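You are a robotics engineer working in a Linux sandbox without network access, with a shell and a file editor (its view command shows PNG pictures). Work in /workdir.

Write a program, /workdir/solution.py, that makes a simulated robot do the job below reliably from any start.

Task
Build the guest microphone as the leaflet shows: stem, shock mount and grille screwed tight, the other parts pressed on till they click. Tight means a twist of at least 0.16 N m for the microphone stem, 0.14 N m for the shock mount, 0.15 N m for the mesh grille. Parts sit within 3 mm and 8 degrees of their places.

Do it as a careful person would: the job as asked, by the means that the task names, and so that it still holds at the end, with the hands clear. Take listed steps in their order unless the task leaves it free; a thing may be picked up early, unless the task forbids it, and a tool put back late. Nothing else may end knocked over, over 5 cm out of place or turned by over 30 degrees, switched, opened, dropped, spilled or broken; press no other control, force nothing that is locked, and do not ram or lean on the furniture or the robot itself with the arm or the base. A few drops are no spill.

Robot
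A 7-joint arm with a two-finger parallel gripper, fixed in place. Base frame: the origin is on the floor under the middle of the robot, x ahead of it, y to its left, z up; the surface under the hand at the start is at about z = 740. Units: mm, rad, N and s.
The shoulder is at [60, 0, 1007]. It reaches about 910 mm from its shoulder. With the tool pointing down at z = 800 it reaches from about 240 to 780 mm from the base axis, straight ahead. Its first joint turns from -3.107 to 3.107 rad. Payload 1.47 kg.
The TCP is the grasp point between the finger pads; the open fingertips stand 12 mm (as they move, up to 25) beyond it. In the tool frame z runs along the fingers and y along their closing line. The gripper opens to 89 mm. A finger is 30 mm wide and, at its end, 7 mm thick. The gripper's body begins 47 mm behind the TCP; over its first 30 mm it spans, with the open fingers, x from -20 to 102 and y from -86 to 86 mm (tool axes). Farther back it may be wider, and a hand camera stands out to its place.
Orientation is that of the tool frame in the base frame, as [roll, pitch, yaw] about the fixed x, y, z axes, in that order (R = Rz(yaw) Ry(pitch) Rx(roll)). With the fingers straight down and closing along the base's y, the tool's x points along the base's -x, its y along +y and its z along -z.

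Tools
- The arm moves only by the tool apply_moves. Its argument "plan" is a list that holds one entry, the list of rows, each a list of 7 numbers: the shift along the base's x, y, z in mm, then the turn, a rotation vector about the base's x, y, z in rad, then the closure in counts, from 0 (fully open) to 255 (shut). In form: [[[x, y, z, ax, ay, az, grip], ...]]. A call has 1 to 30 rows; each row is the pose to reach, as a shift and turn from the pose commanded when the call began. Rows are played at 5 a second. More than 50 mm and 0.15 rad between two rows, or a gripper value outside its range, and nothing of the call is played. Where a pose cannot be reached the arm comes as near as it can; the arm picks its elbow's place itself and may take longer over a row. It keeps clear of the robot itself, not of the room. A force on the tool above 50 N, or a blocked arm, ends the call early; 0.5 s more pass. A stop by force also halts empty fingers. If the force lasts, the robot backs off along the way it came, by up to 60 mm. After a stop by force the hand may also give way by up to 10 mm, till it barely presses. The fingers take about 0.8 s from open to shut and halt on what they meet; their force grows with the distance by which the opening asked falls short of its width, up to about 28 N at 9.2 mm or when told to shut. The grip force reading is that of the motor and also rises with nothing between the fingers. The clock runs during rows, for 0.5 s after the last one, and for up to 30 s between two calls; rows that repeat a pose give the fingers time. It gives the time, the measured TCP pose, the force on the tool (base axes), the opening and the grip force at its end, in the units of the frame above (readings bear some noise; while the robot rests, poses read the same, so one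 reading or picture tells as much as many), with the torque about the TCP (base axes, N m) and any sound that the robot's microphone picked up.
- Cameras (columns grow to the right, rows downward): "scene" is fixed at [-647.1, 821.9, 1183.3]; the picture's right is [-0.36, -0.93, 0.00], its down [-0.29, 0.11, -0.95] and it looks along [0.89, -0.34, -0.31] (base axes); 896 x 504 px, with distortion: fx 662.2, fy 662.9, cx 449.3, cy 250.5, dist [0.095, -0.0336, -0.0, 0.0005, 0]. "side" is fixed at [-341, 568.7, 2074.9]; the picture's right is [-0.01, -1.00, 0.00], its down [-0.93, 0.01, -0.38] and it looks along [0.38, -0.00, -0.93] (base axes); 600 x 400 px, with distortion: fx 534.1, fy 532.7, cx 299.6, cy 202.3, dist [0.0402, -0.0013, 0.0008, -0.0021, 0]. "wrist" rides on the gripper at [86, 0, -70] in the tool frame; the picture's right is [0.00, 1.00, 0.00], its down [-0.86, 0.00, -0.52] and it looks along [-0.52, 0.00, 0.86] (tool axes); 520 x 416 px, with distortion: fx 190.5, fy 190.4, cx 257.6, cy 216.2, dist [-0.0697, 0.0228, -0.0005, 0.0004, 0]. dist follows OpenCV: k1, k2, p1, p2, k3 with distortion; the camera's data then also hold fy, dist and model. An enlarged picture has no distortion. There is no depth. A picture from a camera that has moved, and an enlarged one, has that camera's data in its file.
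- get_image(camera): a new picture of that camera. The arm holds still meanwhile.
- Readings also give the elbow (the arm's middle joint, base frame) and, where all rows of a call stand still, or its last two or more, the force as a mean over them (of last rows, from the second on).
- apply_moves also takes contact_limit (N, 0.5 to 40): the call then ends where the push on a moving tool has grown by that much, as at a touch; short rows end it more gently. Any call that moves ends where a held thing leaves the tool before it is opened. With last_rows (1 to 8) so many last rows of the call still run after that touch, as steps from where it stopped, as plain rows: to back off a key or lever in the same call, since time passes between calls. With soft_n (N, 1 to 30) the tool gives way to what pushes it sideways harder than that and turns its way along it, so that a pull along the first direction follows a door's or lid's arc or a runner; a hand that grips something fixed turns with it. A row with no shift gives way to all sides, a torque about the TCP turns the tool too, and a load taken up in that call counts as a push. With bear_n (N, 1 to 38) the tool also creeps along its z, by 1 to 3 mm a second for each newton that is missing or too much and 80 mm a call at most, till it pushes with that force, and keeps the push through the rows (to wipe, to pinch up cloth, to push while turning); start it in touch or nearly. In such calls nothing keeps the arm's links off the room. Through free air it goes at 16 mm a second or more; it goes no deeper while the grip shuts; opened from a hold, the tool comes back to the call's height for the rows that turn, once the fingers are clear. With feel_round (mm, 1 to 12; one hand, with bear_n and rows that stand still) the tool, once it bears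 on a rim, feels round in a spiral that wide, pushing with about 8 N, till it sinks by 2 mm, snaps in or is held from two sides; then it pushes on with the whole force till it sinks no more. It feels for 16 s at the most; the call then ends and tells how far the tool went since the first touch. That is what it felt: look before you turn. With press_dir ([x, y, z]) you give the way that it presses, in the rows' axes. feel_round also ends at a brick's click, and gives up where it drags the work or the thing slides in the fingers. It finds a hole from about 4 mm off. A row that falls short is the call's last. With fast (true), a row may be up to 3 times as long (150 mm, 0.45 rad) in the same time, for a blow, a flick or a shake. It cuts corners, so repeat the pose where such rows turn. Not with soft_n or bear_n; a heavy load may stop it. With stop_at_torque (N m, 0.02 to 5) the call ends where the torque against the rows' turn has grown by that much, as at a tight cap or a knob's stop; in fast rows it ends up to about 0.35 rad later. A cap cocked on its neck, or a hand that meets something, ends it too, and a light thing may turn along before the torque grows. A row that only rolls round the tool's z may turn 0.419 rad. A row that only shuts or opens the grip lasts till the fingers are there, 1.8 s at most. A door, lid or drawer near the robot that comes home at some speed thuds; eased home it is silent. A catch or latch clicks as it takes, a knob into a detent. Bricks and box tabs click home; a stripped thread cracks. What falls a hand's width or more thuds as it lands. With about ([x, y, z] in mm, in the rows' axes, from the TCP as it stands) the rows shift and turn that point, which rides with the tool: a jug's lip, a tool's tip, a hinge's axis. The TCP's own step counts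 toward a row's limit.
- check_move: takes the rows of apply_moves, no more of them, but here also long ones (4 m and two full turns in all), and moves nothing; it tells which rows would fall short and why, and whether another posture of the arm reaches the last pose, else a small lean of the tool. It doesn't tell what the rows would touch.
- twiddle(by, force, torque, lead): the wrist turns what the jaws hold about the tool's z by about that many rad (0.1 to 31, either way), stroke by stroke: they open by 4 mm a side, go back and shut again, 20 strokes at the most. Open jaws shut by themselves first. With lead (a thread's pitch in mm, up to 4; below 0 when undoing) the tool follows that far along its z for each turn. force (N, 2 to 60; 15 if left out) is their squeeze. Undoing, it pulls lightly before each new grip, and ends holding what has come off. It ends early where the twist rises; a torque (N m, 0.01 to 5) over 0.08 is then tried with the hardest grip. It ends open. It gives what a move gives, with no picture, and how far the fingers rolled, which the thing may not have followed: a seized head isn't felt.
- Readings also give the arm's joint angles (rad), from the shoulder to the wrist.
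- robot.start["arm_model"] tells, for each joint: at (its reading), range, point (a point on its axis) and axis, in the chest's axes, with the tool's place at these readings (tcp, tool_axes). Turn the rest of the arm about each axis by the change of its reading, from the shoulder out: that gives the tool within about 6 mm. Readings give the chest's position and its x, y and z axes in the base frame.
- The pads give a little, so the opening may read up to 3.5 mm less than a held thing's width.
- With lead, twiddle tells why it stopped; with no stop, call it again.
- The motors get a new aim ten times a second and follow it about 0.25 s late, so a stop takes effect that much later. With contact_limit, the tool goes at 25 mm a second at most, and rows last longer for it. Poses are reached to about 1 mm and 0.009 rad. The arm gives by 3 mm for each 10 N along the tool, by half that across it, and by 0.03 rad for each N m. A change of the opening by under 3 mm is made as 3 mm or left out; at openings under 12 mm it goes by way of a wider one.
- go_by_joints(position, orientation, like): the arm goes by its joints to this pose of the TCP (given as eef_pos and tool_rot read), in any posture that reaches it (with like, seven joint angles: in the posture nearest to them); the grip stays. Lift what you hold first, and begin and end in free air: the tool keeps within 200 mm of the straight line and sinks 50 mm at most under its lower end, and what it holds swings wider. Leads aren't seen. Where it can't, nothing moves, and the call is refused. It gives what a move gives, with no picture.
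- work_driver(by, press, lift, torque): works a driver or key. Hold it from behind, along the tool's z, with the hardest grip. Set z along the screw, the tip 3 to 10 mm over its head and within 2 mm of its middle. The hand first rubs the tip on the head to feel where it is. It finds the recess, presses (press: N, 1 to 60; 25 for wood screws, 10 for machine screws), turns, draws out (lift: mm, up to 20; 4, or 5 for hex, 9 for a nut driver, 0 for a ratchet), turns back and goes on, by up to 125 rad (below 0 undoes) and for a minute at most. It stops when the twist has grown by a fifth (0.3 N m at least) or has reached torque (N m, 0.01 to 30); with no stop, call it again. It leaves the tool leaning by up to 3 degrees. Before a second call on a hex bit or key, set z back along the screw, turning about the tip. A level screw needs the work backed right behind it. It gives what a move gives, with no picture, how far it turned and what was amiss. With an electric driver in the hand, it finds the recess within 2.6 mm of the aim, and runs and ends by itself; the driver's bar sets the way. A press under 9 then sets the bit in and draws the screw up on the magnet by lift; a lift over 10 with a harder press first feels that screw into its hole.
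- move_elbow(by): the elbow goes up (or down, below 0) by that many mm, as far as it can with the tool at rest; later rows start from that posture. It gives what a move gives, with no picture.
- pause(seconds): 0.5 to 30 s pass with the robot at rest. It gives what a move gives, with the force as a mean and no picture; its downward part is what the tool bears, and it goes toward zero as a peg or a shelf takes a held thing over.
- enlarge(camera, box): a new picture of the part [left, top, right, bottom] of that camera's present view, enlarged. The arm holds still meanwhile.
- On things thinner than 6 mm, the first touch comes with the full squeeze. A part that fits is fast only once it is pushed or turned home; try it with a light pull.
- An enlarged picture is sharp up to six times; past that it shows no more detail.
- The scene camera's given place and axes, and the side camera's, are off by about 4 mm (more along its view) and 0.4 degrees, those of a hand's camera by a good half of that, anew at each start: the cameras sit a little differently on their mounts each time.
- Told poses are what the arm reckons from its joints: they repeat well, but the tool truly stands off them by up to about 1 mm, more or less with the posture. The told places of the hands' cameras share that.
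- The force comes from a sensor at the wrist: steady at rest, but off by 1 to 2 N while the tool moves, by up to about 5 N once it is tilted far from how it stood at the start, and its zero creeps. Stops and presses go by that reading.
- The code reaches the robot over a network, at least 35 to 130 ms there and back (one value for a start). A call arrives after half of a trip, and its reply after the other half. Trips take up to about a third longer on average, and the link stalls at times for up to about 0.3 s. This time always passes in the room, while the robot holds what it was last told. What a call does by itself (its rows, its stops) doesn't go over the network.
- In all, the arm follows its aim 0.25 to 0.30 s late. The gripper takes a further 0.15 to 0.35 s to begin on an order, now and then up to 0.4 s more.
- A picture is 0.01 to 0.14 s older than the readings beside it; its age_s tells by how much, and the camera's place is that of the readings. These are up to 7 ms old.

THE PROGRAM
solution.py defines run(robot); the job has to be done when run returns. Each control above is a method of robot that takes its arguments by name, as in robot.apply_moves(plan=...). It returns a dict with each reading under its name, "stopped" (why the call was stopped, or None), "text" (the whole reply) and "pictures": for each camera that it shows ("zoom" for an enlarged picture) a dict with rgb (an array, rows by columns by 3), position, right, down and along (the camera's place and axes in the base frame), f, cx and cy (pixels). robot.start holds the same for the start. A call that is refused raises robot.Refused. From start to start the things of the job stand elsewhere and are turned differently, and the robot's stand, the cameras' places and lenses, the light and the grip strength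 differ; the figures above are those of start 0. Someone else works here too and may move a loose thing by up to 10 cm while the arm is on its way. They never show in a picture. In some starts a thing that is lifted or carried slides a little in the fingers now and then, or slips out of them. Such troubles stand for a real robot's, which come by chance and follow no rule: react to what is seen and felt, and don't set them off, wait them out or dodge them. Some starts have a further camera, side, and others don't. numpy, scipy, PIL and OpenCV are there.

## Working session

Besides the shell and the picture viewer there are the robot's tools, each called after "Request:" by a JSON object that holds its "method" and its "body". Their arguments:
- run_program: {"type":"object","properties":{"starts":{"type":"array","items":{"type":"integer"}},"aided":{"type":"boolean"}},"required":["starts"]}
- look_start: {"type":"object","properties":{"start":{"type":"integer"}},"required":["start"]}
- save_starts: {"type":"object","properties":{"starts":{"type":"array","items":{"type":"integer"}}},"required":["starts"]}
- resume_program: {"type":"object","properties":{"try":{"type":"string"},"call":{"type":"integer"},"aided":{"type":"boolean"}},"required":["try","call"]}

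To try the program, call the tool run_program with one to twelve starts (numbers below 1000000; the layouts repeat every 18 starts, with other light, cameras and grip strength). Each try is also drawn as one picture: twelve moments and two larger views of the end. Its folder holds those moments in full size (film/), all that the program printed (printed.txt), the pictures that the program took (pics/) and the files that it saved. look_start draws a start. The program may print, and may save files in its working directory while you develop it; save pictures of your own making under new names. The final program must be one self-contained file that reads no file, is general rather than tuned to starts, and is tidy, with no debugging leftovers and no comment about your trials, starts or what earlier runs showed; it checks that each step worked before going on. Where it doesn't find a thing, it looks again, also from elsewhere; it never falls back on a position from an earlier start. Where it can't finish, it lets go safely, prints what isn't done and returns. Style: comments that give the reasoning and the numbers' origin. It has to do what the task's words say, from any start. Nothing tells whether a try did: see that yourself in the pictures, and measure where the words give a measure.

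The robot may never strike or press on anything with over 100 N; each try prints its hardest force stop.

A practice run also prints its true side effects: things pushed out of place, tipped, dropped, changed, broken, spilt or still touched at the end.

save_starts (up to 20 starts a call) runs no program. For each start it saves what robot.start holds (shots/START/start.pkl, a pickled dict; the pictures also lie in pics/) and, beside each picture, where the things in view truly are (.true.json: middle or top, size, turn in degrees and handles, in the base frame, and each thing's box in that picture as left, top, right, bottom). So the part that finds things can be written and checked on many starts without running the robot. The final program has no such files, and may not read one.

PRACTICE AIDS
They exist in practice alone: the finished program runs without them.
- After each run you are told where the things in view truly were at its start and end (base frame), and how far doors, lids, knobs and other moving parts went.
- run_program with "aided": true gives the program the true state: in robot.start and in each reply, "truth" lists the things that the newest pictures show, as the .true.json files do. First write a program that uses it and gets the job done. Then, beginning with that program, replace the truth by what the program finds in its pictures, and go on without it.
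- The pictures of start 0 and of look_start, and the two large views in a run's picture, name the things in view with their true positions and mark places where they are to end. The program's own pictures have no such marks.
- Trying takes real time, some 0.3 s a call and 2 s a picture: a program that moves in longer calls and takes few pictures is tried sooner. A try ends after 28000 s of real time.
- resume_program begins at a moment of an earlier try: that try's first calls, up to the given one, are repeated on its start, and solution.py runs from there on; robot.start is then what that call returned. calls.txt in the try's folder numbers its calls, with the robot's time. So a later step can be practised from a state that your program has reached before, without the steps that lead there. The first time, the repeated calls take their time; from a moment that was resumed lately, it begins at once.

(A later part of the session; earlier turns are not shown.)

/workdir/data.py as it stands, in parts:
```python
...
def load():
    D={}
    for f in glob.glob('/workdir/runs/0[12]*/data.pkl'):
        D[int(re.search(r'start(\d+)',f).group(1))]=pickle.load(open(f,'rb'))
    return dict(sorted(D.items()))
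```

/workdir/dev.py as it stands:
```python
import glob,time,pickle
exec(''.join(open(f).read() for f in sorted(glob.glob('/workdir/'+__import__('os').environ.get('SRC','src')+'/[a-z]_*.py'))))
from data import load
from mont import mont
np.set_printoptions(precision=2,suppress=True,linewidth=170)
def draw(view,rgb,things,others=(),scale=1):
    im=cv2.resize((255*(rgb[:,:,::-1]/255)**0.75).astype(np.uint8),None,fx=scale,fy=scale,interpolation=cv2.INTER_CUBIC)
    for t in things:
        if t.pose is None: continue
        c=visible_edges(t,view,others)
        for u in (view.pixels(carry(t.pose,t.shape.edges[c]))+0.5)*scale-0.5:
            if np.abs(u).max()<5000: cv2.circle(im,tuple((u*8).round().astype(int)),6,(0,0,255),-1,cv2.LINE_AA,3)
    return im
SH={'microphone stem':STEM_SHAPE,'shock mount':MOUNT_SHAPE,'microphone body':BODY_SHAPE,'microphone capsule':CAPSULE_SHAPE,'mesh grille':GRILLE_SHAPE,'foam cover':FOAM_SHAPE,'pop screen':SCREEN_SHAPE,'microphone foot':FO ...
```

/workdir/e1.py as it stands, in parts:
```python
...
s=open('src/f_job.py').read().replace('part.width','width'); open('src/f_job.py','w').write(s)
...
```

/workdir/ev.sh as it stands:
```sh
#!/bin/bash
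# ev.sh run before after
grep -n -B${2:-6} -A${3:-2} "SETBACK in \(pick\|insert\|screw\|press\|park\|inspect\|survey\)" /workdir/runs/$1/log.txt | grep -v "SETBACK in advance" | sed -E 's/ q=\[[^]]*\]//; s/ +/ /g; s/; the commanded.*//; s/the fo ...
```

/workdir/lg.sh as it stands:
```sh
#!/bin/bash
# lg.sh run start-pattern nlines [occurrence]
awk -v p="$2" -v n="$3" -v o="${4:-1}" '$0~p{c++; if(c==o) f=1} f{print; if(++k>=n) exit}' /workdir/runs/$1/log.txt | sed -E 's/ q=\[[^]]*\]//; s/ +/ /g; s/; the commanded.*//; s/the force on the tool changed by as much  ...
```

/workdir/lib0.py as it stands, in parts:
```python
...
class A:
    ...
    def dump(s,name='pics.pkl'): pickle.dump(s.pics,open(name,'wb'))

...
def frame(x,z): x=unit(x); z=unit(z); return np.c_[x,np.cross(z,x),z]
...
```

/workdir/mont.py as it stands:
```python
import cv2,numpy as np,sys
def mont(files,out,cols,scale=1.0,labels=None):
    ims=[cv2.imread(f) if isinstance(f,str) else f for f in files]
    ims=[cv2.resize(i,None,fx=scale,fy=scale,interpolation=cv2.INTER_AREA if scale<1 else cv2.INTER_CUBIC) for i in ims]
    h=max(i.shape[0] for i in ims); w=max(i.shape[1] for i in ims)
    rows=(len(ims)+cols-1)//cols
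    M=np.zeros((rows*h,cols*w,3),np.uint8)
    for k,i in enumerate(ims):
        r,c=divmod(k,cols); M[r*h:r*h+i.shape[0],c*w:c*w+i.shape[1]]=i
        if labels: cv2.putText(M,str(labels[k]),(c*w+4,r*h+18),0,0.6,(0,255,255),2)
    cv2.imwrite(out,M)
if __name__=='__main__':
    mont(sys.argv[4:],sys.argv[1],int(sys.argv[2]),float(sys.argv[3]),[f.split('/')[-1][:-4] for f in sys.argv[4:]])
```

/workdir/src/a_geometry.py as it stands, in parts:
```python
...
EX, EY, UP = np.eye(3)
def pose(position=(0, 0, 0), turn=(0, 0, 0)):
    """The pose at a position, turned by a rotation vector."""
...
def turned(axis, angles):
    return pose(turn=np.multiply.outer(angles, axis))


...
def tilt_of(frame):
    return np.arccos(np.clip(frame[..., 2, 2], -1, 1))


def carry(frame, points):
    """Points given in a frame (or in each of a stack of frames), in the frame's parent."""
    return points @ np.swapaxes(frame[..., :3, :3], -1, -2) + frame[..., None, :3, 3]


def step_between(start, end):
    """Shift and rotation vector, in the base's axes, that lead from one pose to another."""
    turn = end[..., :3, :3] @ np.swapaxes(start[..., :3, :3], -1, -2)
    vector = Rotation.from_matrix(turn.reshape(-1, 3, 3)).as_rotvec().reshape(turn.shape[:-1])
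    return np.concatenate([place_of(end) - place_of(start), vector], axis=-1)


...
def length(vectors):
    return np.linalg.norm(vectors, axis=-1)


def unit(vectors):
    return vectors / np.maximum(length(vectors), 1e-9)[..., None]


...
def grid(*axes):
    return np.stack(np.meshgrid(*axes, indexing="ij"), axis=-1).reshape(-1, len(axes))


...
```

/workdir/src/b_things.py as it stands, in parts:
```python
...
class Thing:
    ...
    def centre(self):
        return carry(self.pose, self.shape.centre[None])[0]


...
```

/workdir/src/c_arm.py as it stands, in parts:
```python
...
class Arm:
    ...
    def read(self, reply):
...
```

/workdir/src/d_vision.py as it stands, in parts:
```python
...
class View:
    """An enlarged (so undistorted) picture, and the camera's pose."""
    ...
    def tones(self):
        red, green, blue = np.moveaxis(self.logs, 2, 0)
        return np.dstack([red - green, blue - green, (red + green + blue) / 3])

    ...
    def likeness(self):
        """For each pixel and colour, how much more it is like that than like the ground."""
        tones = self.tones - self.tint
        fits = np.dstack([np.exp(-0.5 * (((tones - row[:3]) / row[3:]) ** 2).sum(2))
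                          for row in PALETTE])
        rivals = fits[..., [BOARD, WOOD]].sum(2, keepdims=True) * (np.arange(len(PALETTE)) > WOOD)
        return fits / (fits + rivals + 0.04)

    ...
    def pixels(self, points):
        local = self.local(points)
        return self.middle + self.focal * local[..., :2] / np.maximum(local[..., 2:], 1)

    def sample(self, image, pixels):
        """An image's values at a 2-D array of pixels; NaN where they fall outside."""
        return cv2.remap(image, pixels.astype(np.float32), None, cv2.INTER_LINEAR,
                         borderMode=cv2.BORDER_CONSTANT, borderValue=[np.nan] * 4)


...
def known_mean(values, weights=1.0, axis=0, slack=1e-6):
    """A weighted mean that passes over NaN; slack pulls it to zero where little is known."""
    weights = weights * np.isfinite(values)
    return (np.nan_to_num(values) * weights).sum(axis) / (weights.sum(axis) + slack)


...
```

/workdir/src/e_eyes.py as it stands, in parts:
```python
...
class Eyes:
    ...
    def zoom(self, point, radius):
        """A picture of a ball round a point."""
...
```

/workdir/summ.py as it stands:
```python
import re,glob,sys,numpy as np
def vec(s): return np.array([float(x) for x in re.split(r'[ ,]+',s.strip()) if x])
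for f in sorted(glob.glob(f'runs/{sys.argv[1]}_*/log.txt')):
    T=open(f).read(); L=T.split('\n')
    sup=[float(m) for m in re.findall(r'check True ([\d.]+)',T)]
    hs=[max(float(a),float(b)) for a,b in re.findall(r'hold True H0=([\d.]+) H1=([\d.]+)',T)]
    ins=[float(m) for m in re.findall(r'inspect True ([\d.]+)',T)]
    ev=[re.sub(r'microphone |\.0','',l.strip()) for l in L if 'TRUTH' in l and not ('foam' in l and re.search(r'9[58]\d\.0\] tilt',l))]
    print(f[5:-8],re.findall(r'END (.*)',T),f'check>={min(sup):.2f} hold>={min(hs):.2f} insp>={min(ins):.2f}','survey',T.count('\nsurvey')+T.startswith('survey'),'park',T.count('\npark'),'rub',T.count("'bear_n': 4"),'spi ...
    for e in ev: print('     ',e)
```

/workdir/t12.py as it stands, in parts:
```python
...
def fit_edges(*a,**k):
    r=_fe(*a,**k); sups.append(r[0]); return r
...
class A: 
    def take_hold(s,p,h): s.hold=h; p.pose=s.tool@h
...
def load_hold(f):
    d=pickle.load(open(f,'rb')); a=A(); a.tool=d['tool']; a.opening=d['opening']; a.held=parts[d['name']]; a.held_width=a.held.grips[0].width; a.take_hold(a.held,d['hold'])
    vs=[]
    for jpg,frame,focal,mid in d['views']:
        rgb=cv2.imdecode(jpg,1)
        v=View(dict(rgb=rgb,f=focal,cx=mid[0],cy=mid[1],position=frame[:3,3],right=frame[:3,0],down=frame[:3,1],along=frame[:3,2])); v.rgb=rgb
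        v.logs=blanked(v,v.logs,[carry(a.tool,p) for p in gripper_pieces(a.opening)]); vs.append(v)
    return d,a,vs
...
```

```bash
cd /workdir; sed -i 's/min(sup)/min(sup+[9])/; s/min(hs)/min(hs+[9])/; s/min(ins)/min(ins+[9])/' summ.py; W=210 ./ev.sh 056_start89 9 1; W=210 ./lg.sh 056_start89 "^park" 22
```

```text
140- approach slant=20 lean=5 hold=[8.21 0 31.79]
141- check True 0.71 pic 130 shock mount c=[221.2 720.1 766.6] tilt=17.1 err=[0.2 -0.9 0.6] true tilt=17
142- #131 t=231.3 n=3 [-0.14 1.2 -10.02 0 0 0 42.98] -> [222.0, 714.3, 837.6] w=74.1 F=[-0.4, -0.3, -0.5] Mz=0.01 
143- #132 t=234.2 n=3 [-0.15 4.97 -53.95 0 0 0 42.98] {'cl': 3.5} -> [221.3, 719.7, 783.1] w=74.1 F=[-0.4, -0.1, 0.0] Mz=0.01 
144- #133 t=235.4 n=3 [0.47 0.05 -5.43 0 0 0 42.98] {'cl': 3.5} -> [222.5, 719.7, 778.0] w=74.1 F=[-0.2, 0.0, -0.2] Mz=0.01 
145- #134 t=237.3 n=1 [0 0 0 0 0 0 255.] -> [222.4, 719.8, 778.4] w=58.1 F=[-0.4, -0.4, -0.2] Mz=0.02 
146- #135 t=238.7 n=4 [0 0 6 0 0 0 255.] {'cl': 6} -> [222.6, 719.6, 784.7] w=58.1 F=[-0.7, 0.1, -1.0] Mz=0.0 
147- #136 t=240.7 n=2 [-0.2 0.2 33.7 0 0 0 255 ] {'cl': 8} -> [221.7, 720.1, 818.2] w=58.1 F=[-0.3, -0.2, -1.1] Mz=0.02 
148-insert shock mount cpu=56
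149:SETBACK in insert: there is no way to its place
--
223- inspect True 1.33 body c=[174.1 436 767.4] tilt=90.6 err=[-0.9 0 0.4] true tilt=90
224-pick body cpu=71
225-approach body cpu=71
226- #208 t=355.6 n=1 [0 0 0 0 0 0 88.82] -> [180.6, 361.4, 895.3] w=58.1 F=[-0.8, -0.3, -0.7] Mz=-0.02 
227- #210 t=356.6 n=1 [0] {'by': 80} -> [180.6, 361.4, 895.3] w=58.1 F=[-1.0, -0.2, -0.7] Mz=-0.04 
228- TRUTH body [175.0, 436.0, 767.0] -> [206.0, 449.0, 767.0] tilt 90 at #211
229- #211 t=359.4 n=11 [-48.31 56.07 -54.38 -0.48 -0.49 0.81 88.82] -> [132.3, 418.0, 841.3] w=58.1 F=[-0.4, -0.1, -0.9] Mz=0.01 
230- approach slant=65 lean=26 hold=[-52.57 0 36.19]
231- check False 0.10 pic 212 body c=[174.1 436 767.4] tilt=90.6 err=[-31.9 -13 0.4] true tilt=90
232:SETBACK in pick: it is no longer where it was
--
286- check True 0.54 pic 264 foot c=[271.5 526.4 763 ] tilt=0.0 err=[-0.5 0.4 0 ] true tilt=0 yaw=-45.8/-46.0
287- check True 0.59 pic 262 foot c=[270.7 527.3 763 ] tilt=0.0 err=[-1.3 1.3 0 ] true tilt=0 yaw=-45.8/-46.0
288- check False 0.00 pic 262 stem c=[290.2 507.2 799 ] tilt=0.0 err=[-1.8 1.2 0 ] true tilt=0
289- check True 0.38 pic 262 shock mount c=[292.4 509.9 846 ] tilt=0.0 err=[0.4 3.9 0 ] true tilt=0
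290- #265 t=443.5 n=3 [-7.08 11.16 -36.97 -0.05 -0.04 0 255 ] -> [293.3, 509.5, 938.9] w=40.6 F=[-0.5, 0.3, -2.7] Mz=-0.01 
291- hold True H0=0.15 H1=0.57 pic 266 moved [-14.74 -0.1 -18.49 0 -1.46 -0.01] body c=[307.9 494.2 923.2] tilt=1.2 err=[43.9 -44.8 -4.8] true tilt=34 tool err [-33.7 0.2 -53.2]
292- check False 0.00 pic 266 foot c=[272.9 530 763 ] tilt=0.0 err=[0.9 4 0 ] true tilt=0 yaw=-45.8/-46.0
293- check False 0.00 pic 266 stem c=[292.4 509.9 799 ] tilt=0.0 err=[0.4 3.9 0 ] true tilt=0
294- check True 0.34 pic 266 shock mount c=[292.8 510.7 846 ] tilt=0.0 err=[0.8 4.7 0 ] true tilt=0
295:SETBACK in insert: it has shifted in the fingers
297-back_off cpu=102
298- #268 t=449.4 n=5 [-0.09 0.09 6 0 0 0 255 ] {'cl': 6} -> [292.9, 509.4, 945.6] w=40.2 F=[-0.8, 0.0, -2.5] Mz=-0.05 
299- #269 t=451.3 n=2 [-0.17 0.67 33.29 0 0 0 255 ] {'cl': 8} -> [292.4, 510.1, 978.4] w=40.2 F=[-0.5, 0.3, -3.0] Mz=0.0 
300-advance body cpu=102
301-insert body cpu=102
302- #271 t=452.8 n=3 [-13.96 15.74 -1.81 0.02 0.02 0 255 ] -> [279.0, 525.8, 976.8] w=40.2 F=[-0.7, 0.4, -2.5] Mz=-0.02 
303- hold True H0=0.28 H1=0.49 pic 272 moved [-1.72 -0.15 -9.12 -0.01 5.83 -0.02] body c=[302.6 500.5 963 ] tilt=5.9 err=[52.6 -55.5 -3 ] true tilt=31 tool err [-37.2 -0.4 -66.9]
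304- check False 0.24 pic 274 foot c=[273.3 530.8 763 ] tilt=0.0 err=[1.3 4.8 0 ] true tilt=0 yaw=-45.8/-46.0
305:SETBACK in insert: the foot is no longer where it was
park body cpu=125
 #294 t=493.1 n=1 [0] {'by': 80} -> [323.9, 336.6, 1061.1] w=38.6 F=[0.0, 0.5, -2.9] Mz=0.02 
 #295 t=496.3 n=13 [40.03 8.07 -187.45 -0.12 -0.83 -0.65 255 ] -> [363.2, 345.0, 873.3] w=38.6 F=[-0.1, 1.1, -2.6] Mz=-0.11 
 hold False H0=0.00 H1=0.20 pic 296 moved [0 0 0 0 0 0.] body c=[329.7 357.8 863.3] tilt=0.2 err=[-70.3 26.8 6.3] true tilt=19 tool err [-35.6 -0.8 -66.6]
 #297 t=499.4 n=3 [0.73 -0.33 -9.65 0 0 0 255 ] -> [364.4, 344.4, 863.9] w=38.6 F=[0.3, 1.0, -2.6] Mz=-0.11 
 #298 t=502.4 n=3 [-0.47 0.27 -52.25 0 0 0 255 ] {'contact_limit': 3.5} -> [363.6, 344.4, 812.8] w=38.6 F=[-0.5, 0.9, -0.6] Mz=-0.12 stopped in row 3: TOUCH
 TRUTH body [401.0, 330.0, 797.0] -> [416.0, 325.0, 793.0] tilt 0 at #299
 #299 t=503.6 n=1 [0 0 0 0 0 0 106.01] -> [363.6, 344.4, 812.8] w=52.3 F=[-0.4, 1.4, -0.5] Mz=-0.14 
 #300 t=505.0 n=4 [-55.39 20.27 37.7 0 0 0 106.01] -> [307.7, 365.1, 850.1] w=52.3 F=[0.0, 1.2, -0.6] Mz=-0.13 
advance body cpu=127
inspect body cpu=127
 #302 t=509.9 n=20 [36.09 -32.8 62.53 0.65 0.78 -0.63 106.01] -> [344.9, 332.4, 912.7] w=52.3 F=[-0.5, 0.4, -0.5] Mz=0.01 
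 #305 t=513.0 n=11 [-49.99 111.93 7.26 0 -0.01 1.04 106.01] -> [294.7, 444.6, 920.2] w=52.3 F=[-0.5, 0.3, -0.4] Mz=0.03 
 #308 t=516.4 n=12 [-91.28 -110.77 -36.12 0.14 -0.45 1.03 106.01] -> [202.7, 332.6, 883.7] w=51.9 F=[-0.8, 0.1, -0.3] Mz=-0.03 
 inspect False 0.03 body c=[330.1 357.2 793.6] tilt=0.3 err=[-85.9 32.2 0.6] true tilt=0
survey cpu=129
 #311 t=518.3 n=1 [0] {'by': 80} -> [203.0, 332.9, 884.0] w=52.3 F=[-0.2, 0.5, -0.5] Mz=0.0 
 #312 t=521.1 n=11 [-120.03 243.8 176 -0.38 -0.07 0.89 106.01] -> [82.7, 577.1, 1060.7] w=52.3 F=[-0.3, 0.5, -0.5] Mz=0.0 
 #316 t=523.3 n=6 [120.46 -120.62 -0.7 0 0 0 106.01] -> [203.2, 456.5, 1059.3] w=52.3 F=[-0.3, 0.1, -0.3] Mz=0.0 
 #320 t=525.6 n=7 [-0.04 -0.02 0.7 0.35 -0.35 0 106.01] -> [204.1, 456.5, 1060.5] w=52.3 F=[-0.4, 0.6, -0.6] Mz=-0.07 
 #324 t=528.0 n=7 [119.25 -120.25 -0.5 -0.36 0.35 0 106.01] -> [323.1, 336.3, 1060.1] w=52.3 F=[0.1, 0.6, -0.4] Mz=0.01 
 spot 1.20 1.20 foot c=[273.3 530.8 763 ] tilt=0.0 err=[1.3 4.8 0 ] true tilt=0 yaw=-45.8/-46.0
```

```bash
cd /workdir; sed -n 257,286p runs/056_start89/log.txt | sed -E 's/ q=\[[^]]*\]//; s/ +/ /g; s/\[ /[/g; s/\. / /g; s/-0 /0 /g; s/microphone //g; s/contact_limit/cl/' | cut -c1-220; cd runs/056_start89/o; ls | awk '$1>"0240" && $1<"0300"' | tr '\n' ' '
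```

```text
 = stem c=[292.8 506 799 ] tilt=0.0 err=[0.8 0 0 ] true tilt=0
 = shock mount c=[292.8 506 846 ] tilt=0.0 err=[0.8 0 0 ] true tilt=0
 = body c=[206.2 449.5 767.9] tilt=91.6 err=[0.2 0.5 0.9] true tilt=90
 = capsule c=[405.3 508.8 758 ] tilt=7.6 err=[1.3 -0.2 1 ] true tilt=0
 = mesh grille c=[433.9 392.5 770.8] tilt=0.1 err=[0.9 0.5 1.8] true tilt=0
 = foam cover c=[415.1 204.4 770.3] tilt=2.4 err=[1.1 1.4 1.3] true tilt=0
 = pop screen c=[110 704.2 858.1] tilt=0.3 err=[0 1.2 1.1] true tilt=0 yaw=-44.9/-45.0
 correction [-1.69 -0.14 -1.85 0 0 0 ]
inspect body cpu=90
 #241 t=402.4 n=8 [-203.62 77.28 -166.17 -0.16 0.12 0.28 54.15] -> [118.5, 414.1, 893.8] w=69.8 F=[-0.9, 0.1, -0.3] Mz=0.02 
 #244 t=404.8 n=7 [146.29 -39.41 0.6 0 0 -0.52 54.15] -> [265.9, 374.2, 894.2] w=69.8 F=[-0.7, 0.5, -0.6] Mz=0.01 
 #247 t=409.1 n=17 [-112.91 33.13 4.31 0.46 0.17 -1.55 54.15] -> [152.8, 408.0, 899.0] w=69.8 F=[-1.0, 0.0, -0.6] Mz=-0.04 
 inspect True 1.23 body c=[206 449.1 768.1] tilt=90.5 err=[0 0.1 1.1] true tilt=90
pick body cpu=92
approach body cpu=92
 #249 t=411.9 n=1 [0 0 0 0 0 0 88.82] -> [152.8, 408.1, 899.0] w=58.1 F=[-0.9, 0.1, -0.6] Mz=-0.04 
 #251 t=416.8 n=21 [-1.62 20.19 -37.37 -0.67 -0.7 2.1 88.82] -> [151.5, 427.5, 861.9] w=58.1 F=[-0.6, 0.6, -0.9] Mz=-0.01 
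 #252 t=420.4 n=15 [9.07 16.44 -20.2 -0.65 -0.28 1.39 88.82] -> [160.3, 443.7, 840.9] w=58.1 F=[-0.2, 0.5, -0.5] Mz=-0.01 
 approach slant=65 lean=26 hold=[-52.57 0 36.19]
 check True 0.66 pic 253 body c=[206.3 448.6 768.1] tilt=90.4 err=[0.3 -0.4 1.1] true tilt=90
 #254 t=421.8 n=3 [4.94 0.24 -8.19 0 0 0 88.82] -> [165.4, 443.9, 833.1] w=58.1 F=[-0.6, 0.5, -0.5] Mz=-0.01 
 #255 t=424.5 n=3 [22.88 2.66 -49.16 -0.01 0 0 88.82] {'cl': 3.5} -> [187.9, 446.6, 784.0] w=58.1 F=[-0.5, 0.4, -0.5] Mz=-0.02 
 #256 t=425.7 n=3 [2.94 0.25 -5.48 0 0.01 0 88.82] {'cl': 3.5} -> [190.9, 447.1, 778.5] w=58.1 F=[-0.4, 0.3, -0.4] Mz=-0.01 
 #257 t=427.4 n=1 [0 0 0 0 0 0 255.] -> [190.4, 447.4, 778.5] w=41.7 F=[-0.7, 0.4, -0.8] Mz=-0.02 
 #258 t=428.8 n=4 [0 0 6 0 0 0 255.] {'cl': 6} -> [190.6, 446.8, 783.2] w=41.7 F=[-0.5, 0.5, -2.9] Mz=-0.02 
 #259 t=430.8 n=2 [-0.2 0.6 35.3 0 0 0 255 ] {'cl': 8} -> [190.4, 448.2, 819.7] w=41.0 F=[0.0, 0.5, -2.2] Mz=-0.03 
insert body cpu=93
 #261 t=437.4 n=28 [109.86 50.29 156.61 0.54 1.53 -0.71 255 ] -> [300.1, 498.3, 975.8] w=40.6 F=[-0.7, 0.2, -2.7] Mz=-0.02 
 hold True H0=0.20 H1=0.53 pic 262 moved [1.7 -0.13 -7.44 0 3.62 0.01] body c=[299 499.3 964.5] tilt=3.4 err=[28 -28.7 -3.5] true tilt=37 tool err [-20 -0.1 -34.9]
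 check True 0.54 pic 264 foot c=[271.5 526.4 763 ] tilt=0.0 err=[-0.5 0.4 0 ] true tilt=0 yaw=-45.8/-46.0
0242_inspect.jpg 0245_inspect.jpg 0248_inspect.jpg 0248_room.pkl 0253_check.jpg 0262_check.jpg 0262_hold.jpg 0262_hold.pkl 0263_hold.jpg 0264_check.jpg 0266_check.jpg 0266_hold.jpg 0266_hold.pkl 0267_hold.jpg 0267_survey.jpg 0272_hold.jpg 0272_hold.pkl 0272_survey.jpg 0273_hold.jpg 0273_survey.jpg 0274_check.jpg 0274_survey.jpg 0279_survey.jpg 0280_survey.jpg 0283_survey.jpg 0284_survey.jpg 0287_survey.jpg 0288_survey.jpg 0291_survey.jpg 0292_clutter.jpg 0292_survey.jpg 0296_hold.jpg 0296_hold.pkl 0296_survey.jpg 
```

```bash
cd /workdir/runs/056_start89/o; python /workdir/mont.py /workdir/v/a.jpg 4 0.75 0253_check.jpg 0262_hold.jpg 0263_hold.jpg 0266_hold.jpg 0267_hold.jpg 0272_hold.jpg 0273_hold.jpg 0296_hold.jpg && echo ok
```

```text
ok
```

View /workdir/v/a.jpg

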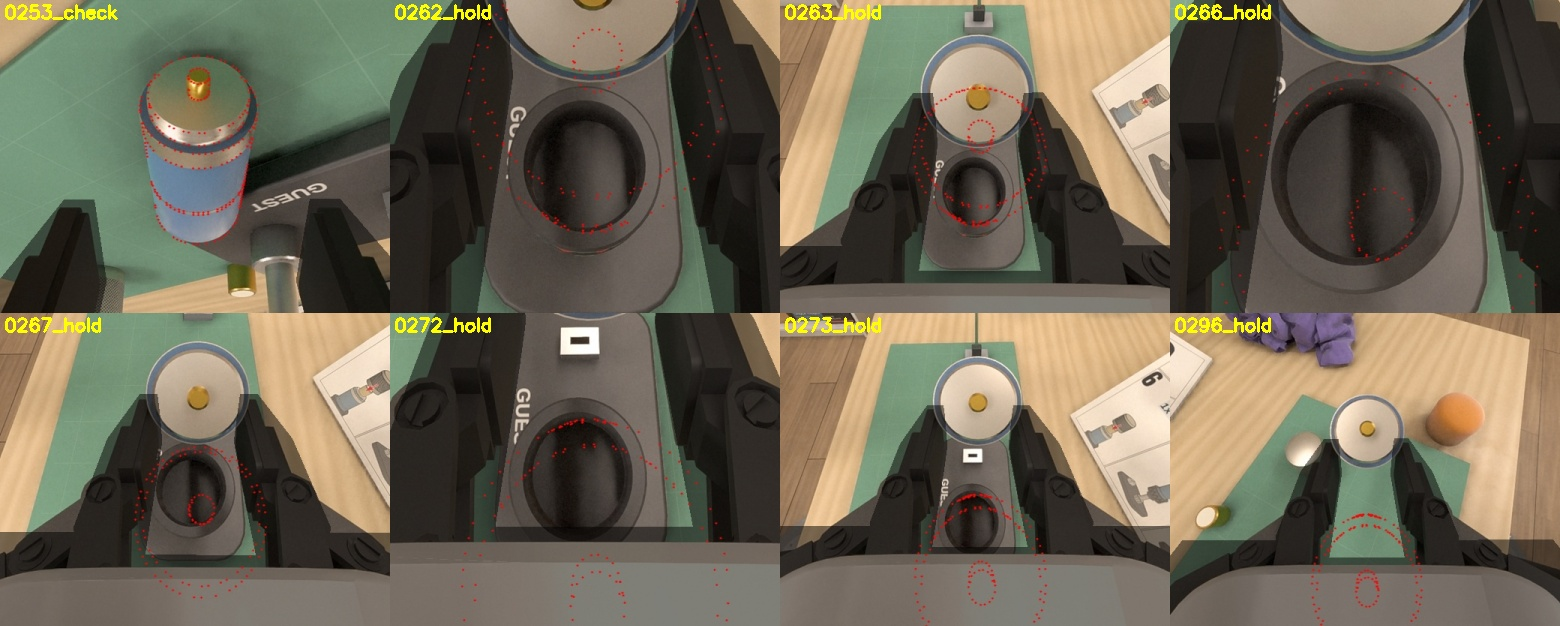

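```bash
cd /workdir; cat t26.py; python - <<'EOF'
import re,glob,numpy as np
def vec(s): return np.array([float(x) for x in re.split(r'[ ,]+',s.strip()) if x])
n=0
for f in sorted(glob.glob('runs/0[2-9]*/log.txt')):
    for l in open(f):
        m=re.search(r'hold (\w+) H0=(\S+) H1=(\S+) pic (\d+) moved \[(.*?)\] (.*?) c=.*? tilt=(\S+) err=\[(.*?)\] true tilt=(\d+)',l)
        if m:
            n+=1; mv=vec(m[5]); e=vec(m[8])
            if m[1]=='False' or np.linalg.norm(e)>5 or abs(float(m[7])-int(m[9]))>4 or abs(mv[4])>4: print(f[5:-8],m[4],m[6][-8:],m[1],m[2],m[3],'moved',mv[[0,2,4]],'err',e,'tilt',m[7],m[9])
print(n)
EOF
```

```text
from t12 import *
fs=[f for f in sorted(glob.glob('runs/0[2-9]*/o/*_hold.pkl')) if not 31<=int(f[5:8])<=39 and int(f[5:8])>=int(sys.argv[2])][int(sys.argv[1])::2]
n=0
for f in fs:
    d,a,vs=load_hold(f); p=a.held; tr=d['truth']
    if tr is None: continue
    e=Eyes.__new__(Eyes); e.arm=a; del sups[:]
    e0=(p.centre-tr['centre'])@a.tool[:3,:3]; r=e.check_hold(vs); e1=(p.centre-tr['centre'])@a.tool[:3,:3]; n+=1
    m=(step_between(d['hold'],a.hold)*[1,1,1,57,57,57]); t=np.degrees(tilt_of(p.pose))
    if abs(m[4])>3 or length(m[:3])>4 or length(e1)>4.5 or abs(t-tr['tilt'])>3.5 or not r:
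        print(f[5:-9].replace('start','').replace('/o/',' '),d['name'][-7:],int(r),f'{sups[0]:.2f} {np.nanmax(sups[1:]):.2f}',m[[0,2,4]].round(1),e0.round(0),e1.round(1),f"{t:.0f}/{tr['tilt']}",flush=True)
print(n)
024_start3 362 am cover True 0.28 0.50 moved [ -9.76  11.36 -14.9 ] err [ -2.1  -1.2 -13.7] tilt 15.2 0
024_start3 365 am cover True 0.42 0.46 moved [-0.17 -0.14 -0.  ] err [ -2.2  -1.4 -13.5] tilt 15.2 0
024_start3 370 am cover True 0.41 0.52 moved [0.47 0.38 0.03] err [  0.9   1.  -14. ] tilt 0.3 16
024_start3 374 am cover True 0.40 0.50 moved [0.16 0.13 0.02] err [  0.1   1.  -14.5] tilt 0.2 15
024_start3 437 am cover True 0.28 0.54 moved [ 6.17  2.97 20.19] err [3.3 8.  3. ] tilt 20.1 2
024_start3 440 am cover True 0.49 0.52 moved [ 0.05  0.05 -0.01] err [3.3 8.  3.1] tilt 20.1 2
024_start3 445 am cover True 0.40 0.42 moved [ 0.18  0.19 -0.05] err [-2.1  7.5  6.5] tilt 0.2 22
024_start3 449 am cover True 0.48 0.52 moved [ 0.27  0.3  -0.05] err [-2.1  6.7  6.2] tilt 0.3 20
024_start7 469 am cover True 0.29 0.48 moved [ -2.51  -1.28 -13.45] err [-1.5  4.5 -0.8] tilt 13.7 1
024_start7 472 am cover True 0.49 0.52 moved [-0.05 -0.06  0.02] err [-1.5  4.5 -0.7] tilt 13.6 1
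024_start7 477 am cover True 0.47 0.48 moved [-0.09 -0.07 -0.01] err [-2.   3.9  0.4] tilt 0.2 14
024_start7 481 am cover True 0.41 0.41 moved [0.43 0.38 0.02] err [-1.5  4.4  0.9] tilt 0.3 14
028_start37 220 one body True 0.25 0.73 moved [11.84 25.35 13.13] err [-4.9  8.3 -2.1] tilt 13.1 1
028_start37 227 one body True 0.73 0.74 moved [-0.33 -0.26  0.17] err [-4.2  8.4 -3.3] tilt 0.5 11
028_start37 231 one body True 0.71 0.72 moved [0.3  0.31 0.19] err [-5.   8.  -3.6] tilt 0.2 12
028_start37 242 one body True 0.69 0.73 moved [-1.62 -1.47 -0.03] err [-2.4  5.8 -4.4] tilt 0.2 6
028_start37 467 am cover True 0.51 0.53 moved [-1.16 -1.04 -0.03] err [-3.   1.9 -4.5] tilt 11.4 13
028_start37 489 am cover True 0.61 0.68 moved [ 1.94  1.81 -0.  ] err [-2.4 -0.3 -3.1] tilt 14.1 8
028_start44 361 am cover True 0.03 0.46 moved [11.92  8.83  3.69] err [-2.2 11.6 29.4] tilt 2.5 0
028_start44 366 am cover False 0.10 0.27 moved [0. 0. 0.] err [-79.1 254.9 266.5] tilt 0.1 0
028_start44 368 am cover False 0.13 0.27 moved [0. 0. 0.] err [-79.1 254.9 266.5] tilt 0.1 0
030_start51 510 p screen True 0.60 0.62 moved [4.03 1.93 0.05] err [2.6 2.  7.5] tilt 0.1 1
030_start51 514 p screen True 0.66 0.66 moved [-0.1  -0.06  0.02] err [2.4 1.6 7.1] tilt 0.1 1
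030_start51 547 p screen True 0.55 0.53 moved [-1.7  -0.8   0.01] err [2.3 1.7 7.9] tilt 0.1 0
030_start51 551 p screen True 0.62 0.68 moved [-0.01  0.2  -0.22] err [2.5 1.  7.4] tilt 0.3 0
040_start67 591 p screen True 0.29 0.66 moved [-17.93  16.84  -6.7 ] err [-0.7 -2.6  0.5] tilt 6.6 6
040_start68 103 one stem True 0.49 0.66 moved [ 0.82 -2.02 -5.37] err [ 0.2 -0.7 -0.9] tilt 95.5 94
040_start71 412 am cover True 0.65 0.65 moved [-2.29 -2.02 -0.04] err [-6.4 -2.3 -0.3] tilt 19.3 14
040_start71 415 am cover True 0.50 0.60 moved [-3.54  2.44 -0.01] err [-3.9 -1.1 -1.5] tilt 0.0 8
040_start71 419 am cover True 0.48 0.59 moved [0.23 0.2  0.03] err [-3.5 -0.7 -1. ] tilt 0.1 8
041_start75 292 h grille True 0.57 0.71 moved [-10.91   0.28 -14.28] err [-4.8  0.8 -1. ] tilt 14.3 1
041_start75 299 h grille True 0.66 0.74 moved [ 0.11  0.25 -0.43] err [-3.8  0.4 -1.6] tilt 0.4 14
041_start75 303 h grille True 0.70 0.75 moved [-0.24 -0.18 -0.23] err [-4.1  0.6 -1.9] tilt 0.4 14
041_start75 316 h grille True 0.49 0.65 moved [ -8.13  -1.13 -11.17] err [-3.7  6.4 -3.4] tilt 11.7 10
041_start75 361 h grille True 0.55 0.70 moved [-10.8    1.39 -14.57] err [-5.5 -3.  -1.3] tilt 14.8 0
041_start75 368 h grille True 0.69 0.75 moved [ 0.06  0.14 -0.27] err [-5.2 -1.1 -3.1] tilt 0.4 15
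041_start75 372 h grille True 0.71 0.77 moved [-0.16 -0.11 -0.18] err [-4.6 -1.8 -3.1] tilt 0.2 15
041_start79 415 am cover False 0.06 0.29 moved [0. 0. 0.] err [-101.1  147.1  265.8] tilt 0.1 0
041_start79 419 am cover False 0.11 0.20 moved [0. 0. 0.] err [-101.2  147.4  305.7] tilt 0.2 0
055_start86 55 one stem True 0.46 0.58 moved [-3.3   1.56 -4.67] err [-0.3  0.7  0.5] tilt 4.4 4
056_start89 262 one body True 0.20 0.53 moved [ 1.7  -7.44  3.62] err [ 28.  -28.7  -3.5] tilt 3.4 37
056_start89 266 one body True 0.15 0.57 moved [-14.74 -18.49  -1.46] err [ 43.9 -44.8  -4.8] tilt 1.2 34
056_start89 272 one body True 0.28 0.49 moved [-1.72 -9.12  5.83] err [ 52.6 -55.5  -3. ] tilt 5.9 31
056_start89 296 one body False 0.00 0.20 moved [0. 0. 0.] err [-70.3  26.8   6.3] tilt 0.2 19
787
```

```bash
cd /workdir; sed -n 1,30p t12.py; cat > t30.py <<'EOF'
from t12 import *
import json,os
tints={}
def tint(d):
    if d not in tints:
        views=[]
        for f in sorted(glob.glob(d+'/pics/*zoom.png'))[:8]:
            j=json.load(open(f[:-4]+'.json')); j['rgb']=cv2.imread(f)[:,:,::-1]; views.append(View(j))
        tints[d]=np.median(np.concatenate([v.tones[v.green] for v in views]),0)
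    return tints[d]
def colour(p,frame,v):
    sh=p.shape; pts=carry(frame,sh.spots); facing=(unit(v.eye-pts)*(sh.normals@frame[:3,:3].T)).sum(1).clip(0)/length(v.eye-pts)**2*1e4
    lk=v.likeness[...,np.unique(sh.colours)].max(2).astype(np.float32)
    a=v.sample(lk,v.pixels(pts)[None])[0]
    px=v.pixels(pts).round().astype(int); ins=np.isfinite(a); own=np.full(len(a),np.nan); own[ins]=v.likeness[px[ins,1],px[ins,0],sh.colours[ins]]
    return known_mean(a,facing),known_mean(own,facing),known_mean(np.isfinite(a),facing)
if __name__=='__main__':
    fs=[f for f in sorted(glob.glob('runs/0[2-9]*/o/*_hold.pkl')) if int(f[5:8])>=40 or 28<=int(f[5:8])<=30]
    R=[]
    for f in fs:
        d,a,vs=load_hold(f); p=a.held; tr=d['truth']
        if tr is None: continue
        v=vs[-1]; v.tint=tint(f.split('/o/')[0])
        R.append((f,d['name'],length(p.centre-tr['centre']),*colour(p,p.pose,v)))
    pickle.dump(R,open('t30.pkl','wb'))
    for n in sorted({r[1] for r in R}):
        A=np.array([r[2:] for r in R if r[1]==n and r[2]<4]); print(n,len(A),np.percentile(A[:,1:],[0,5,50],axis=0).T.ravel())
    for r in R:
        if r[2]>14: print(r[0][5:],r[1],np.array(r[2:]))
EOF
python t30.py
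```

```text
from dev import *
import sys
_fe=fit_edges; sups=[]
def fit_edges(*a,**k):
    r=_fe(*a,**k); sups.append(r[0]); return r
import dev; dev.fit_edges=fit_edges
class A: 
    def take_hold(s,p,h): s.hold=h; p.pose=s.tool@h
parts={p.name:p for p in make_parts()}
def load_hold(f):
    d=pickle.load(open(f,'rb')); a=A(); a.tool=d['tool']; a.opening=d['opening']; a.held=parts[d['name']]; a.held_width=a.held.grips[0].width; a.take_hold(a.held,d['hold'])
    vs=[]
    for jpg,frame,focal,mid in d['views']:
        rgb=cv2.imdecode(jpg,1)
        v=View(dict(rgb=rgb,f=focal,cx=mid[0],cy=mid[1],position=frame[:3,3],right=frame[:3,0],down=frame[:3,1],along=frame[:3,2])); v.rgb=rgb
        v.logs=blanked(v,v.logs,[carry(a.tool,p) for p in gripper_pieces(a.opening)]); vs.append(v)
    return d,a,vs
if __name__=='__main__':
  for f in sorted(glob.glob('runs/0[23]*/o/*_hold.pkl')):
    d,a,vs=load_hold(f)
    if len(sys.argv)>1 and sys.argv[1] not in d['name']: continue
    e=Eyes.__new__(Eyes); e.arm=a; del sups[:]; p=a.held; tr=d['truth']
    e0=(p.centre-tr['centre'])@a.tool[:3,:3]
    r=e.check_hold(vs)
    print(f[5:-9].replace('start','').replace('/o/',' '),d['name'][-7:],int(r),f'{sups[0]:.2f} {np.nanmax(sups[1:]):.2f}',(step_between(d['hold'],a.hold)*[1,1,1,57,57,57])[[0,1,2,4]].round(1),e0.round(1),((p.centre-tr['centre'])@a.tool[:3,:3]).round(1),f"{np.degrees(tilt_of(p.pose)):.0f}/{tr['tilt']}")
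foam cover 108 [0.48 0.68 0.73 0.24 0.5  0.66 0.85 0.87 0.92]
mesh grille 89 [0.39 0.52 0.73 0.24 0.27 0.51 0.86 0.87 0.93]
microphone body 83 [0.31 0.48 0.66 0.23 0.31 0.55 0.73 0.74 0.86]
microphone capsule 90 [0.31 0.36 0.46 0.19 0.23 0.32 0.85 0.86 0.89]
microphone stem 109 [0.33 0.5  0.79 0.34 0.5  0.79 0.72 0.83 0.99]
pop screen 81 [0.69 0.77 0.84 0.62 0.68 0.8  0.53 0.56 0.72]
shock mount 87 [0.14 0.35 0.43 0.14 0.23 0.33 0.89 0.89 0.93]
028_start44/o/0361_hold.pkl foam cover [38.54  0.46  0.46  0.86]
028_start44/o/0366_hold.pkl foam cover [377.16   0.     0.     0.86]
028_start44/o/0368_hold.pkl foam cover [377.16   0.     0.     0.86]
040_start67/o/0591_hold.pkl pop screen [16.16  0.9   0.76  0.84]
041_start79/o/0415_hold.pkl foam cover [320.14   0.04   0.04   0.91]
041_start79/o/0419_hold.pkl foam cover [354.11   0.03   0.03   0.92]
056_start89/o/0262_hold.pkl microphone body [32.11  0.66  0.49  0.88]
056_start89/o/0266_hold.pkl microphone body [40.74  0.43  0.34  0.84]
056_start89/o/0272_hold.pkl microphone body [62.95  0.62  0.57  0.64]
056_start89/o/0296_hold.pkl microphone body [75.52  0.    0.    0.27]
```

```bash
cd /workdir; cat > t31.py <<'EOF'
import re,glob,numpy as np,collections
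def vec(s): return np.array([float(x) for x in re.split(r'[ ,]+',s.strip()) if x])
D=collections.defaultdict(list)
for f in sorted(glob.glob('runs/0[2-9]*/log.txt')):
    if not(int(f[5:8])>=40 or 24<=int(f[5:8])<=30): continue
    L=open(f).read().split('\n'); w0=None; sl=None
    for i,l in enumerate(L):
        m=re.search(r'approach slant=(\S+)',l)
        if m: sl=m[1]; w0=None; arm=True
        m=re.search(r' w=([\d.]+)',l)
        if m:
            w=float(m[1])
            if sl and w0 is None and re.search(r'n=1 \[ *0\. +0\. +0\. +0\. +0\. +0\. +255\.',l): w0=w
        m=re.search(r'hold (\w+) H0=(\S+) H1=(\S+) pic (\d+) moved \[(.*?)\] (.*?) c=',l)
        if m and w0 and sl:
            mv=vec(m[5]); D[m[6]].append((round(w0-w,1),round(float(np.linalg.norm(mv[:3])),1),float(m[2]),sl,f[5:-8],m[4])); sl=None
for k,v in D.items():
    v.sort(reverse=True); print(k,len(v),'median',np.median([x[0] for x in v]),v[:4]); print('    slid',[(x[0],x[1],x[2],x[3]) for x in v if x[1]>3.5])
EOF
python t31.py
```

```text
microphone stem 74 median 0.0 [(0.6, 0.5, 0.55, '90', '056_start87', '56'), (0.5, 0.3, 0.54, '90', '024_start5', '55'), (0.4, 0.2, 0.59, '90', '028_start42', '55'), (0.3, 1.6, 0.72, '65', '056_start92', '84')]
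    slid [(0.0, 3.7, 0.46, '78')]
shock mount 53 median 0.0 [(0.5, 1.0, 0.79, '0', '030_start41', '161'), (0.4, 0.7, 0.77, '30', '028_start37', '139'), (0.3, 0.6, 0.77, '0', '056_start87', '174'), (0.0, 2.7, 0.6, '0', '024_start0', '147')]
    slid [(-0.4, 7.6, 0.44, '0')]
microphone body 55 median 0.0 [(1.1, 7.6, 0.2, '65', '056_start89', '262'), (0.4, 6.4, 0.59, '90', '040_start70', '209'), (0.4, 0.8, 0.65, '65', '040_start71', '220'), (0.3, 0.5, 0.66, '65', '040_start68', '272')]
    slid [(1.1, 7.6, 0.2, '65'), (0.4, 6.4, 0.59, '90'), (0.0, 28.0, 0.25, '65'), (0.0, 7.6, 0.39, '65'), (0.0, 4.7, 0.34, '78'), (0.0, 4.0, 0.64, '78'), (0.0, 3.9, 0.49, '65'), (-0.4, 6.4, 0.38, '65')]
microphone capsule 51 median 0.0 [(0.5, 0.7, 0.74, '90', '028_start45', '287'), (0.0, 2.3, 0.71, '0', '024_start11', '234'), (0.0, 1.2, 0.83, '0', '040_start70', '248'), (0.0, 1.1, 0.78, '0', '040_start66', '293')]
    slid []
mesh grille 48 median 0.0 [(0.5, 0.3, 0.73, '65', '055_start85', '373'), (0.4, 0.4, 0.58, '0', '028_start42', '495'), (0.3, 10.9, 0.57, '0', '041_start75', '292'), (0.0, 10.9, 0.55, '0', '041_start75', '361')]
    slid [(0.3, 10.9, 0.57, '0'), (0.0, 10.9, 0.55, '0'), (0.0, 10.6, 0.47, '0')]
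pop screen 46 median 0.0 [(0.0, 15.7, 0.44, '20', '056_start89', '586'), (0.0, 4.6, 0.7, '10', '040_start70', '396'), (0.0, 4.5, 0.6, '0', '030_start51', '510'), (0.0, 4.0, 0.64, '0', '055_start86', '431')]
    slid [(0.0, 15.7, 0.44, '20'), (0.0, 4.6, 0.7, '10'), (0.0, 4.5, 0.6, '0'), (0.0, 4.0, 0.64, '0'), (-0.3, 5.1, 0.6, '20'), (-0.4, 24.6, 0.29, '20'), (-0.7, 5.4, 0.77, '30')]
```

```bash
cd /workdir; cat > t32.py <<'EOF'
from t12 import *
f=sys.argv[1]
d,a,vs=load_hold(f); part=a.held; arm=a; tr=d['truth']
if len(sys.argv)>2: a.take_hold(part,pickle.load(open(sys.argv[2],'rb'))['hold'])
views=list(map(copy,vs))
sight = (part.centre - views[0].eye) @ arm.tool[:3, :3]
axes = turned(EY, np.arctan2(sight[0], sight[2]))
for view in views: view.frame = inv(arm.tool @ axes) @ view.frame
middle=pose(part.shape.centre); before = inv(axes) @ arm.hold @ middle
R=[]; t0=time.time()
for x,sw,z in [(0,0,0),*grid(np.arange(-21,22,7),[-0.6,-0.35,-0.08,0.08,0.35,0.6],np.arange(-21,22,7))]:
    trial=Thing(part.name,part.shape,pose=pose((x,0,z),EY*sw)@inv(axes)@arm.hold)
    fit=fit_edges(trial,views,(2.5,0.4,2.5,0.004,0.05,0.004)); st=step_between(before,trial.pose@middle)
    P=a.tool@axes@trial.pose
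    R.append((x,sw,z,fit.support,fit.count,length(st[:3]),st[4],length(carry(P,part.shape.centre[None])[0]-tr['centre']),np.degrees(tilt_of(P))))
R=np.array(R); print(time.time()-t0,tr['tilt']); print(R[0]); g=(R[:,3]-0.3)*R[:,4]/max(R[0,4],50)
print(np.c_[R,g][np.argsort(-g)[:6]]); print(np.c_[R,g][np.argsort(R[:,7])[:3]])
EOF
python t32.py runs/056_start89/o/0262_hold.pkl; python t32.py runs/056_start89/o/0266_hold.pkl runs/056_start89/o/0262_hold.pkl
```

```text
13.11259651184082 37
[  0.     0.     0.     0.27 257.     1.39  -0.07  33.44   4.28]
[[ 21.     0.6    7.     0.8  135.    30.87   0.61   2.19  34.88   0.26]
 [ 21.     0.6   14.     0.79 135.    30.83   0.6    3.11  34.37   0.26]
 [ 21.     0.35  14.     0.51 208.    25.34   0.33   9.13  18.61   0.17]
 [ 21.     0.6    0.     0.62 134.    31.15   0.63   2.53  36.07   0.17]
 [ 21.     0.6   21.     0.61 132.    31.62   0.56  10.47  31.92   0.16]
 [ 14.     0.35   7.     0.6  136.    20.97   0.38  11.6   21.8    0.16]]
[[ 21.     0.6    7.     0.8  135.    30.87   0.61   2.19  34.88   0.26]
 [ 21.     0.6    0.     0.62 134.    31.15   0.63   2.53  36.07   0.17]
 [ 21.     0.6   14.     0.79 135.    30.83   0.6    3.11  34.37   0.26]]
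12.934539079666138 34
[  0.     0.     0.     0.17 252.     0.74  -0.04  31.78   5.38]
[[ 21.     0.6    7.     0.8  133.    30.76   0.61   2.06  31.67   0.27]
 [ 21.     0.6   14.     0.79 134.    30.83   0.61   2.76  31.35   0.26]
 [ 21.     0.6    0.     0.76 135.    31.15   0.63   1.77  32.98   0.25]
 [ 21.     0.6   21.     0.65 125.    31.32   0.55   9.69  28.3    0.17]
 [ 21.     0.35   7.     0.53 178.    25.06   0.33   8.5   15.78   0.16]
 [ 14.     0.6    0.     0.65 114.    26.71   0.55   6.73  28.43   0.16]]
[[ 21.     0.6    0.     0.76 135.    31.15   0.63   1.77  32.98   0.25]
 [ 21.     0.6    7.     0.8  133.    30.76   0.61   2.06  31.67   0.27]
 [ 21.     0.6   14.     0.79 134.    30.83   0.61   2.76  31.35   0.26]]
```

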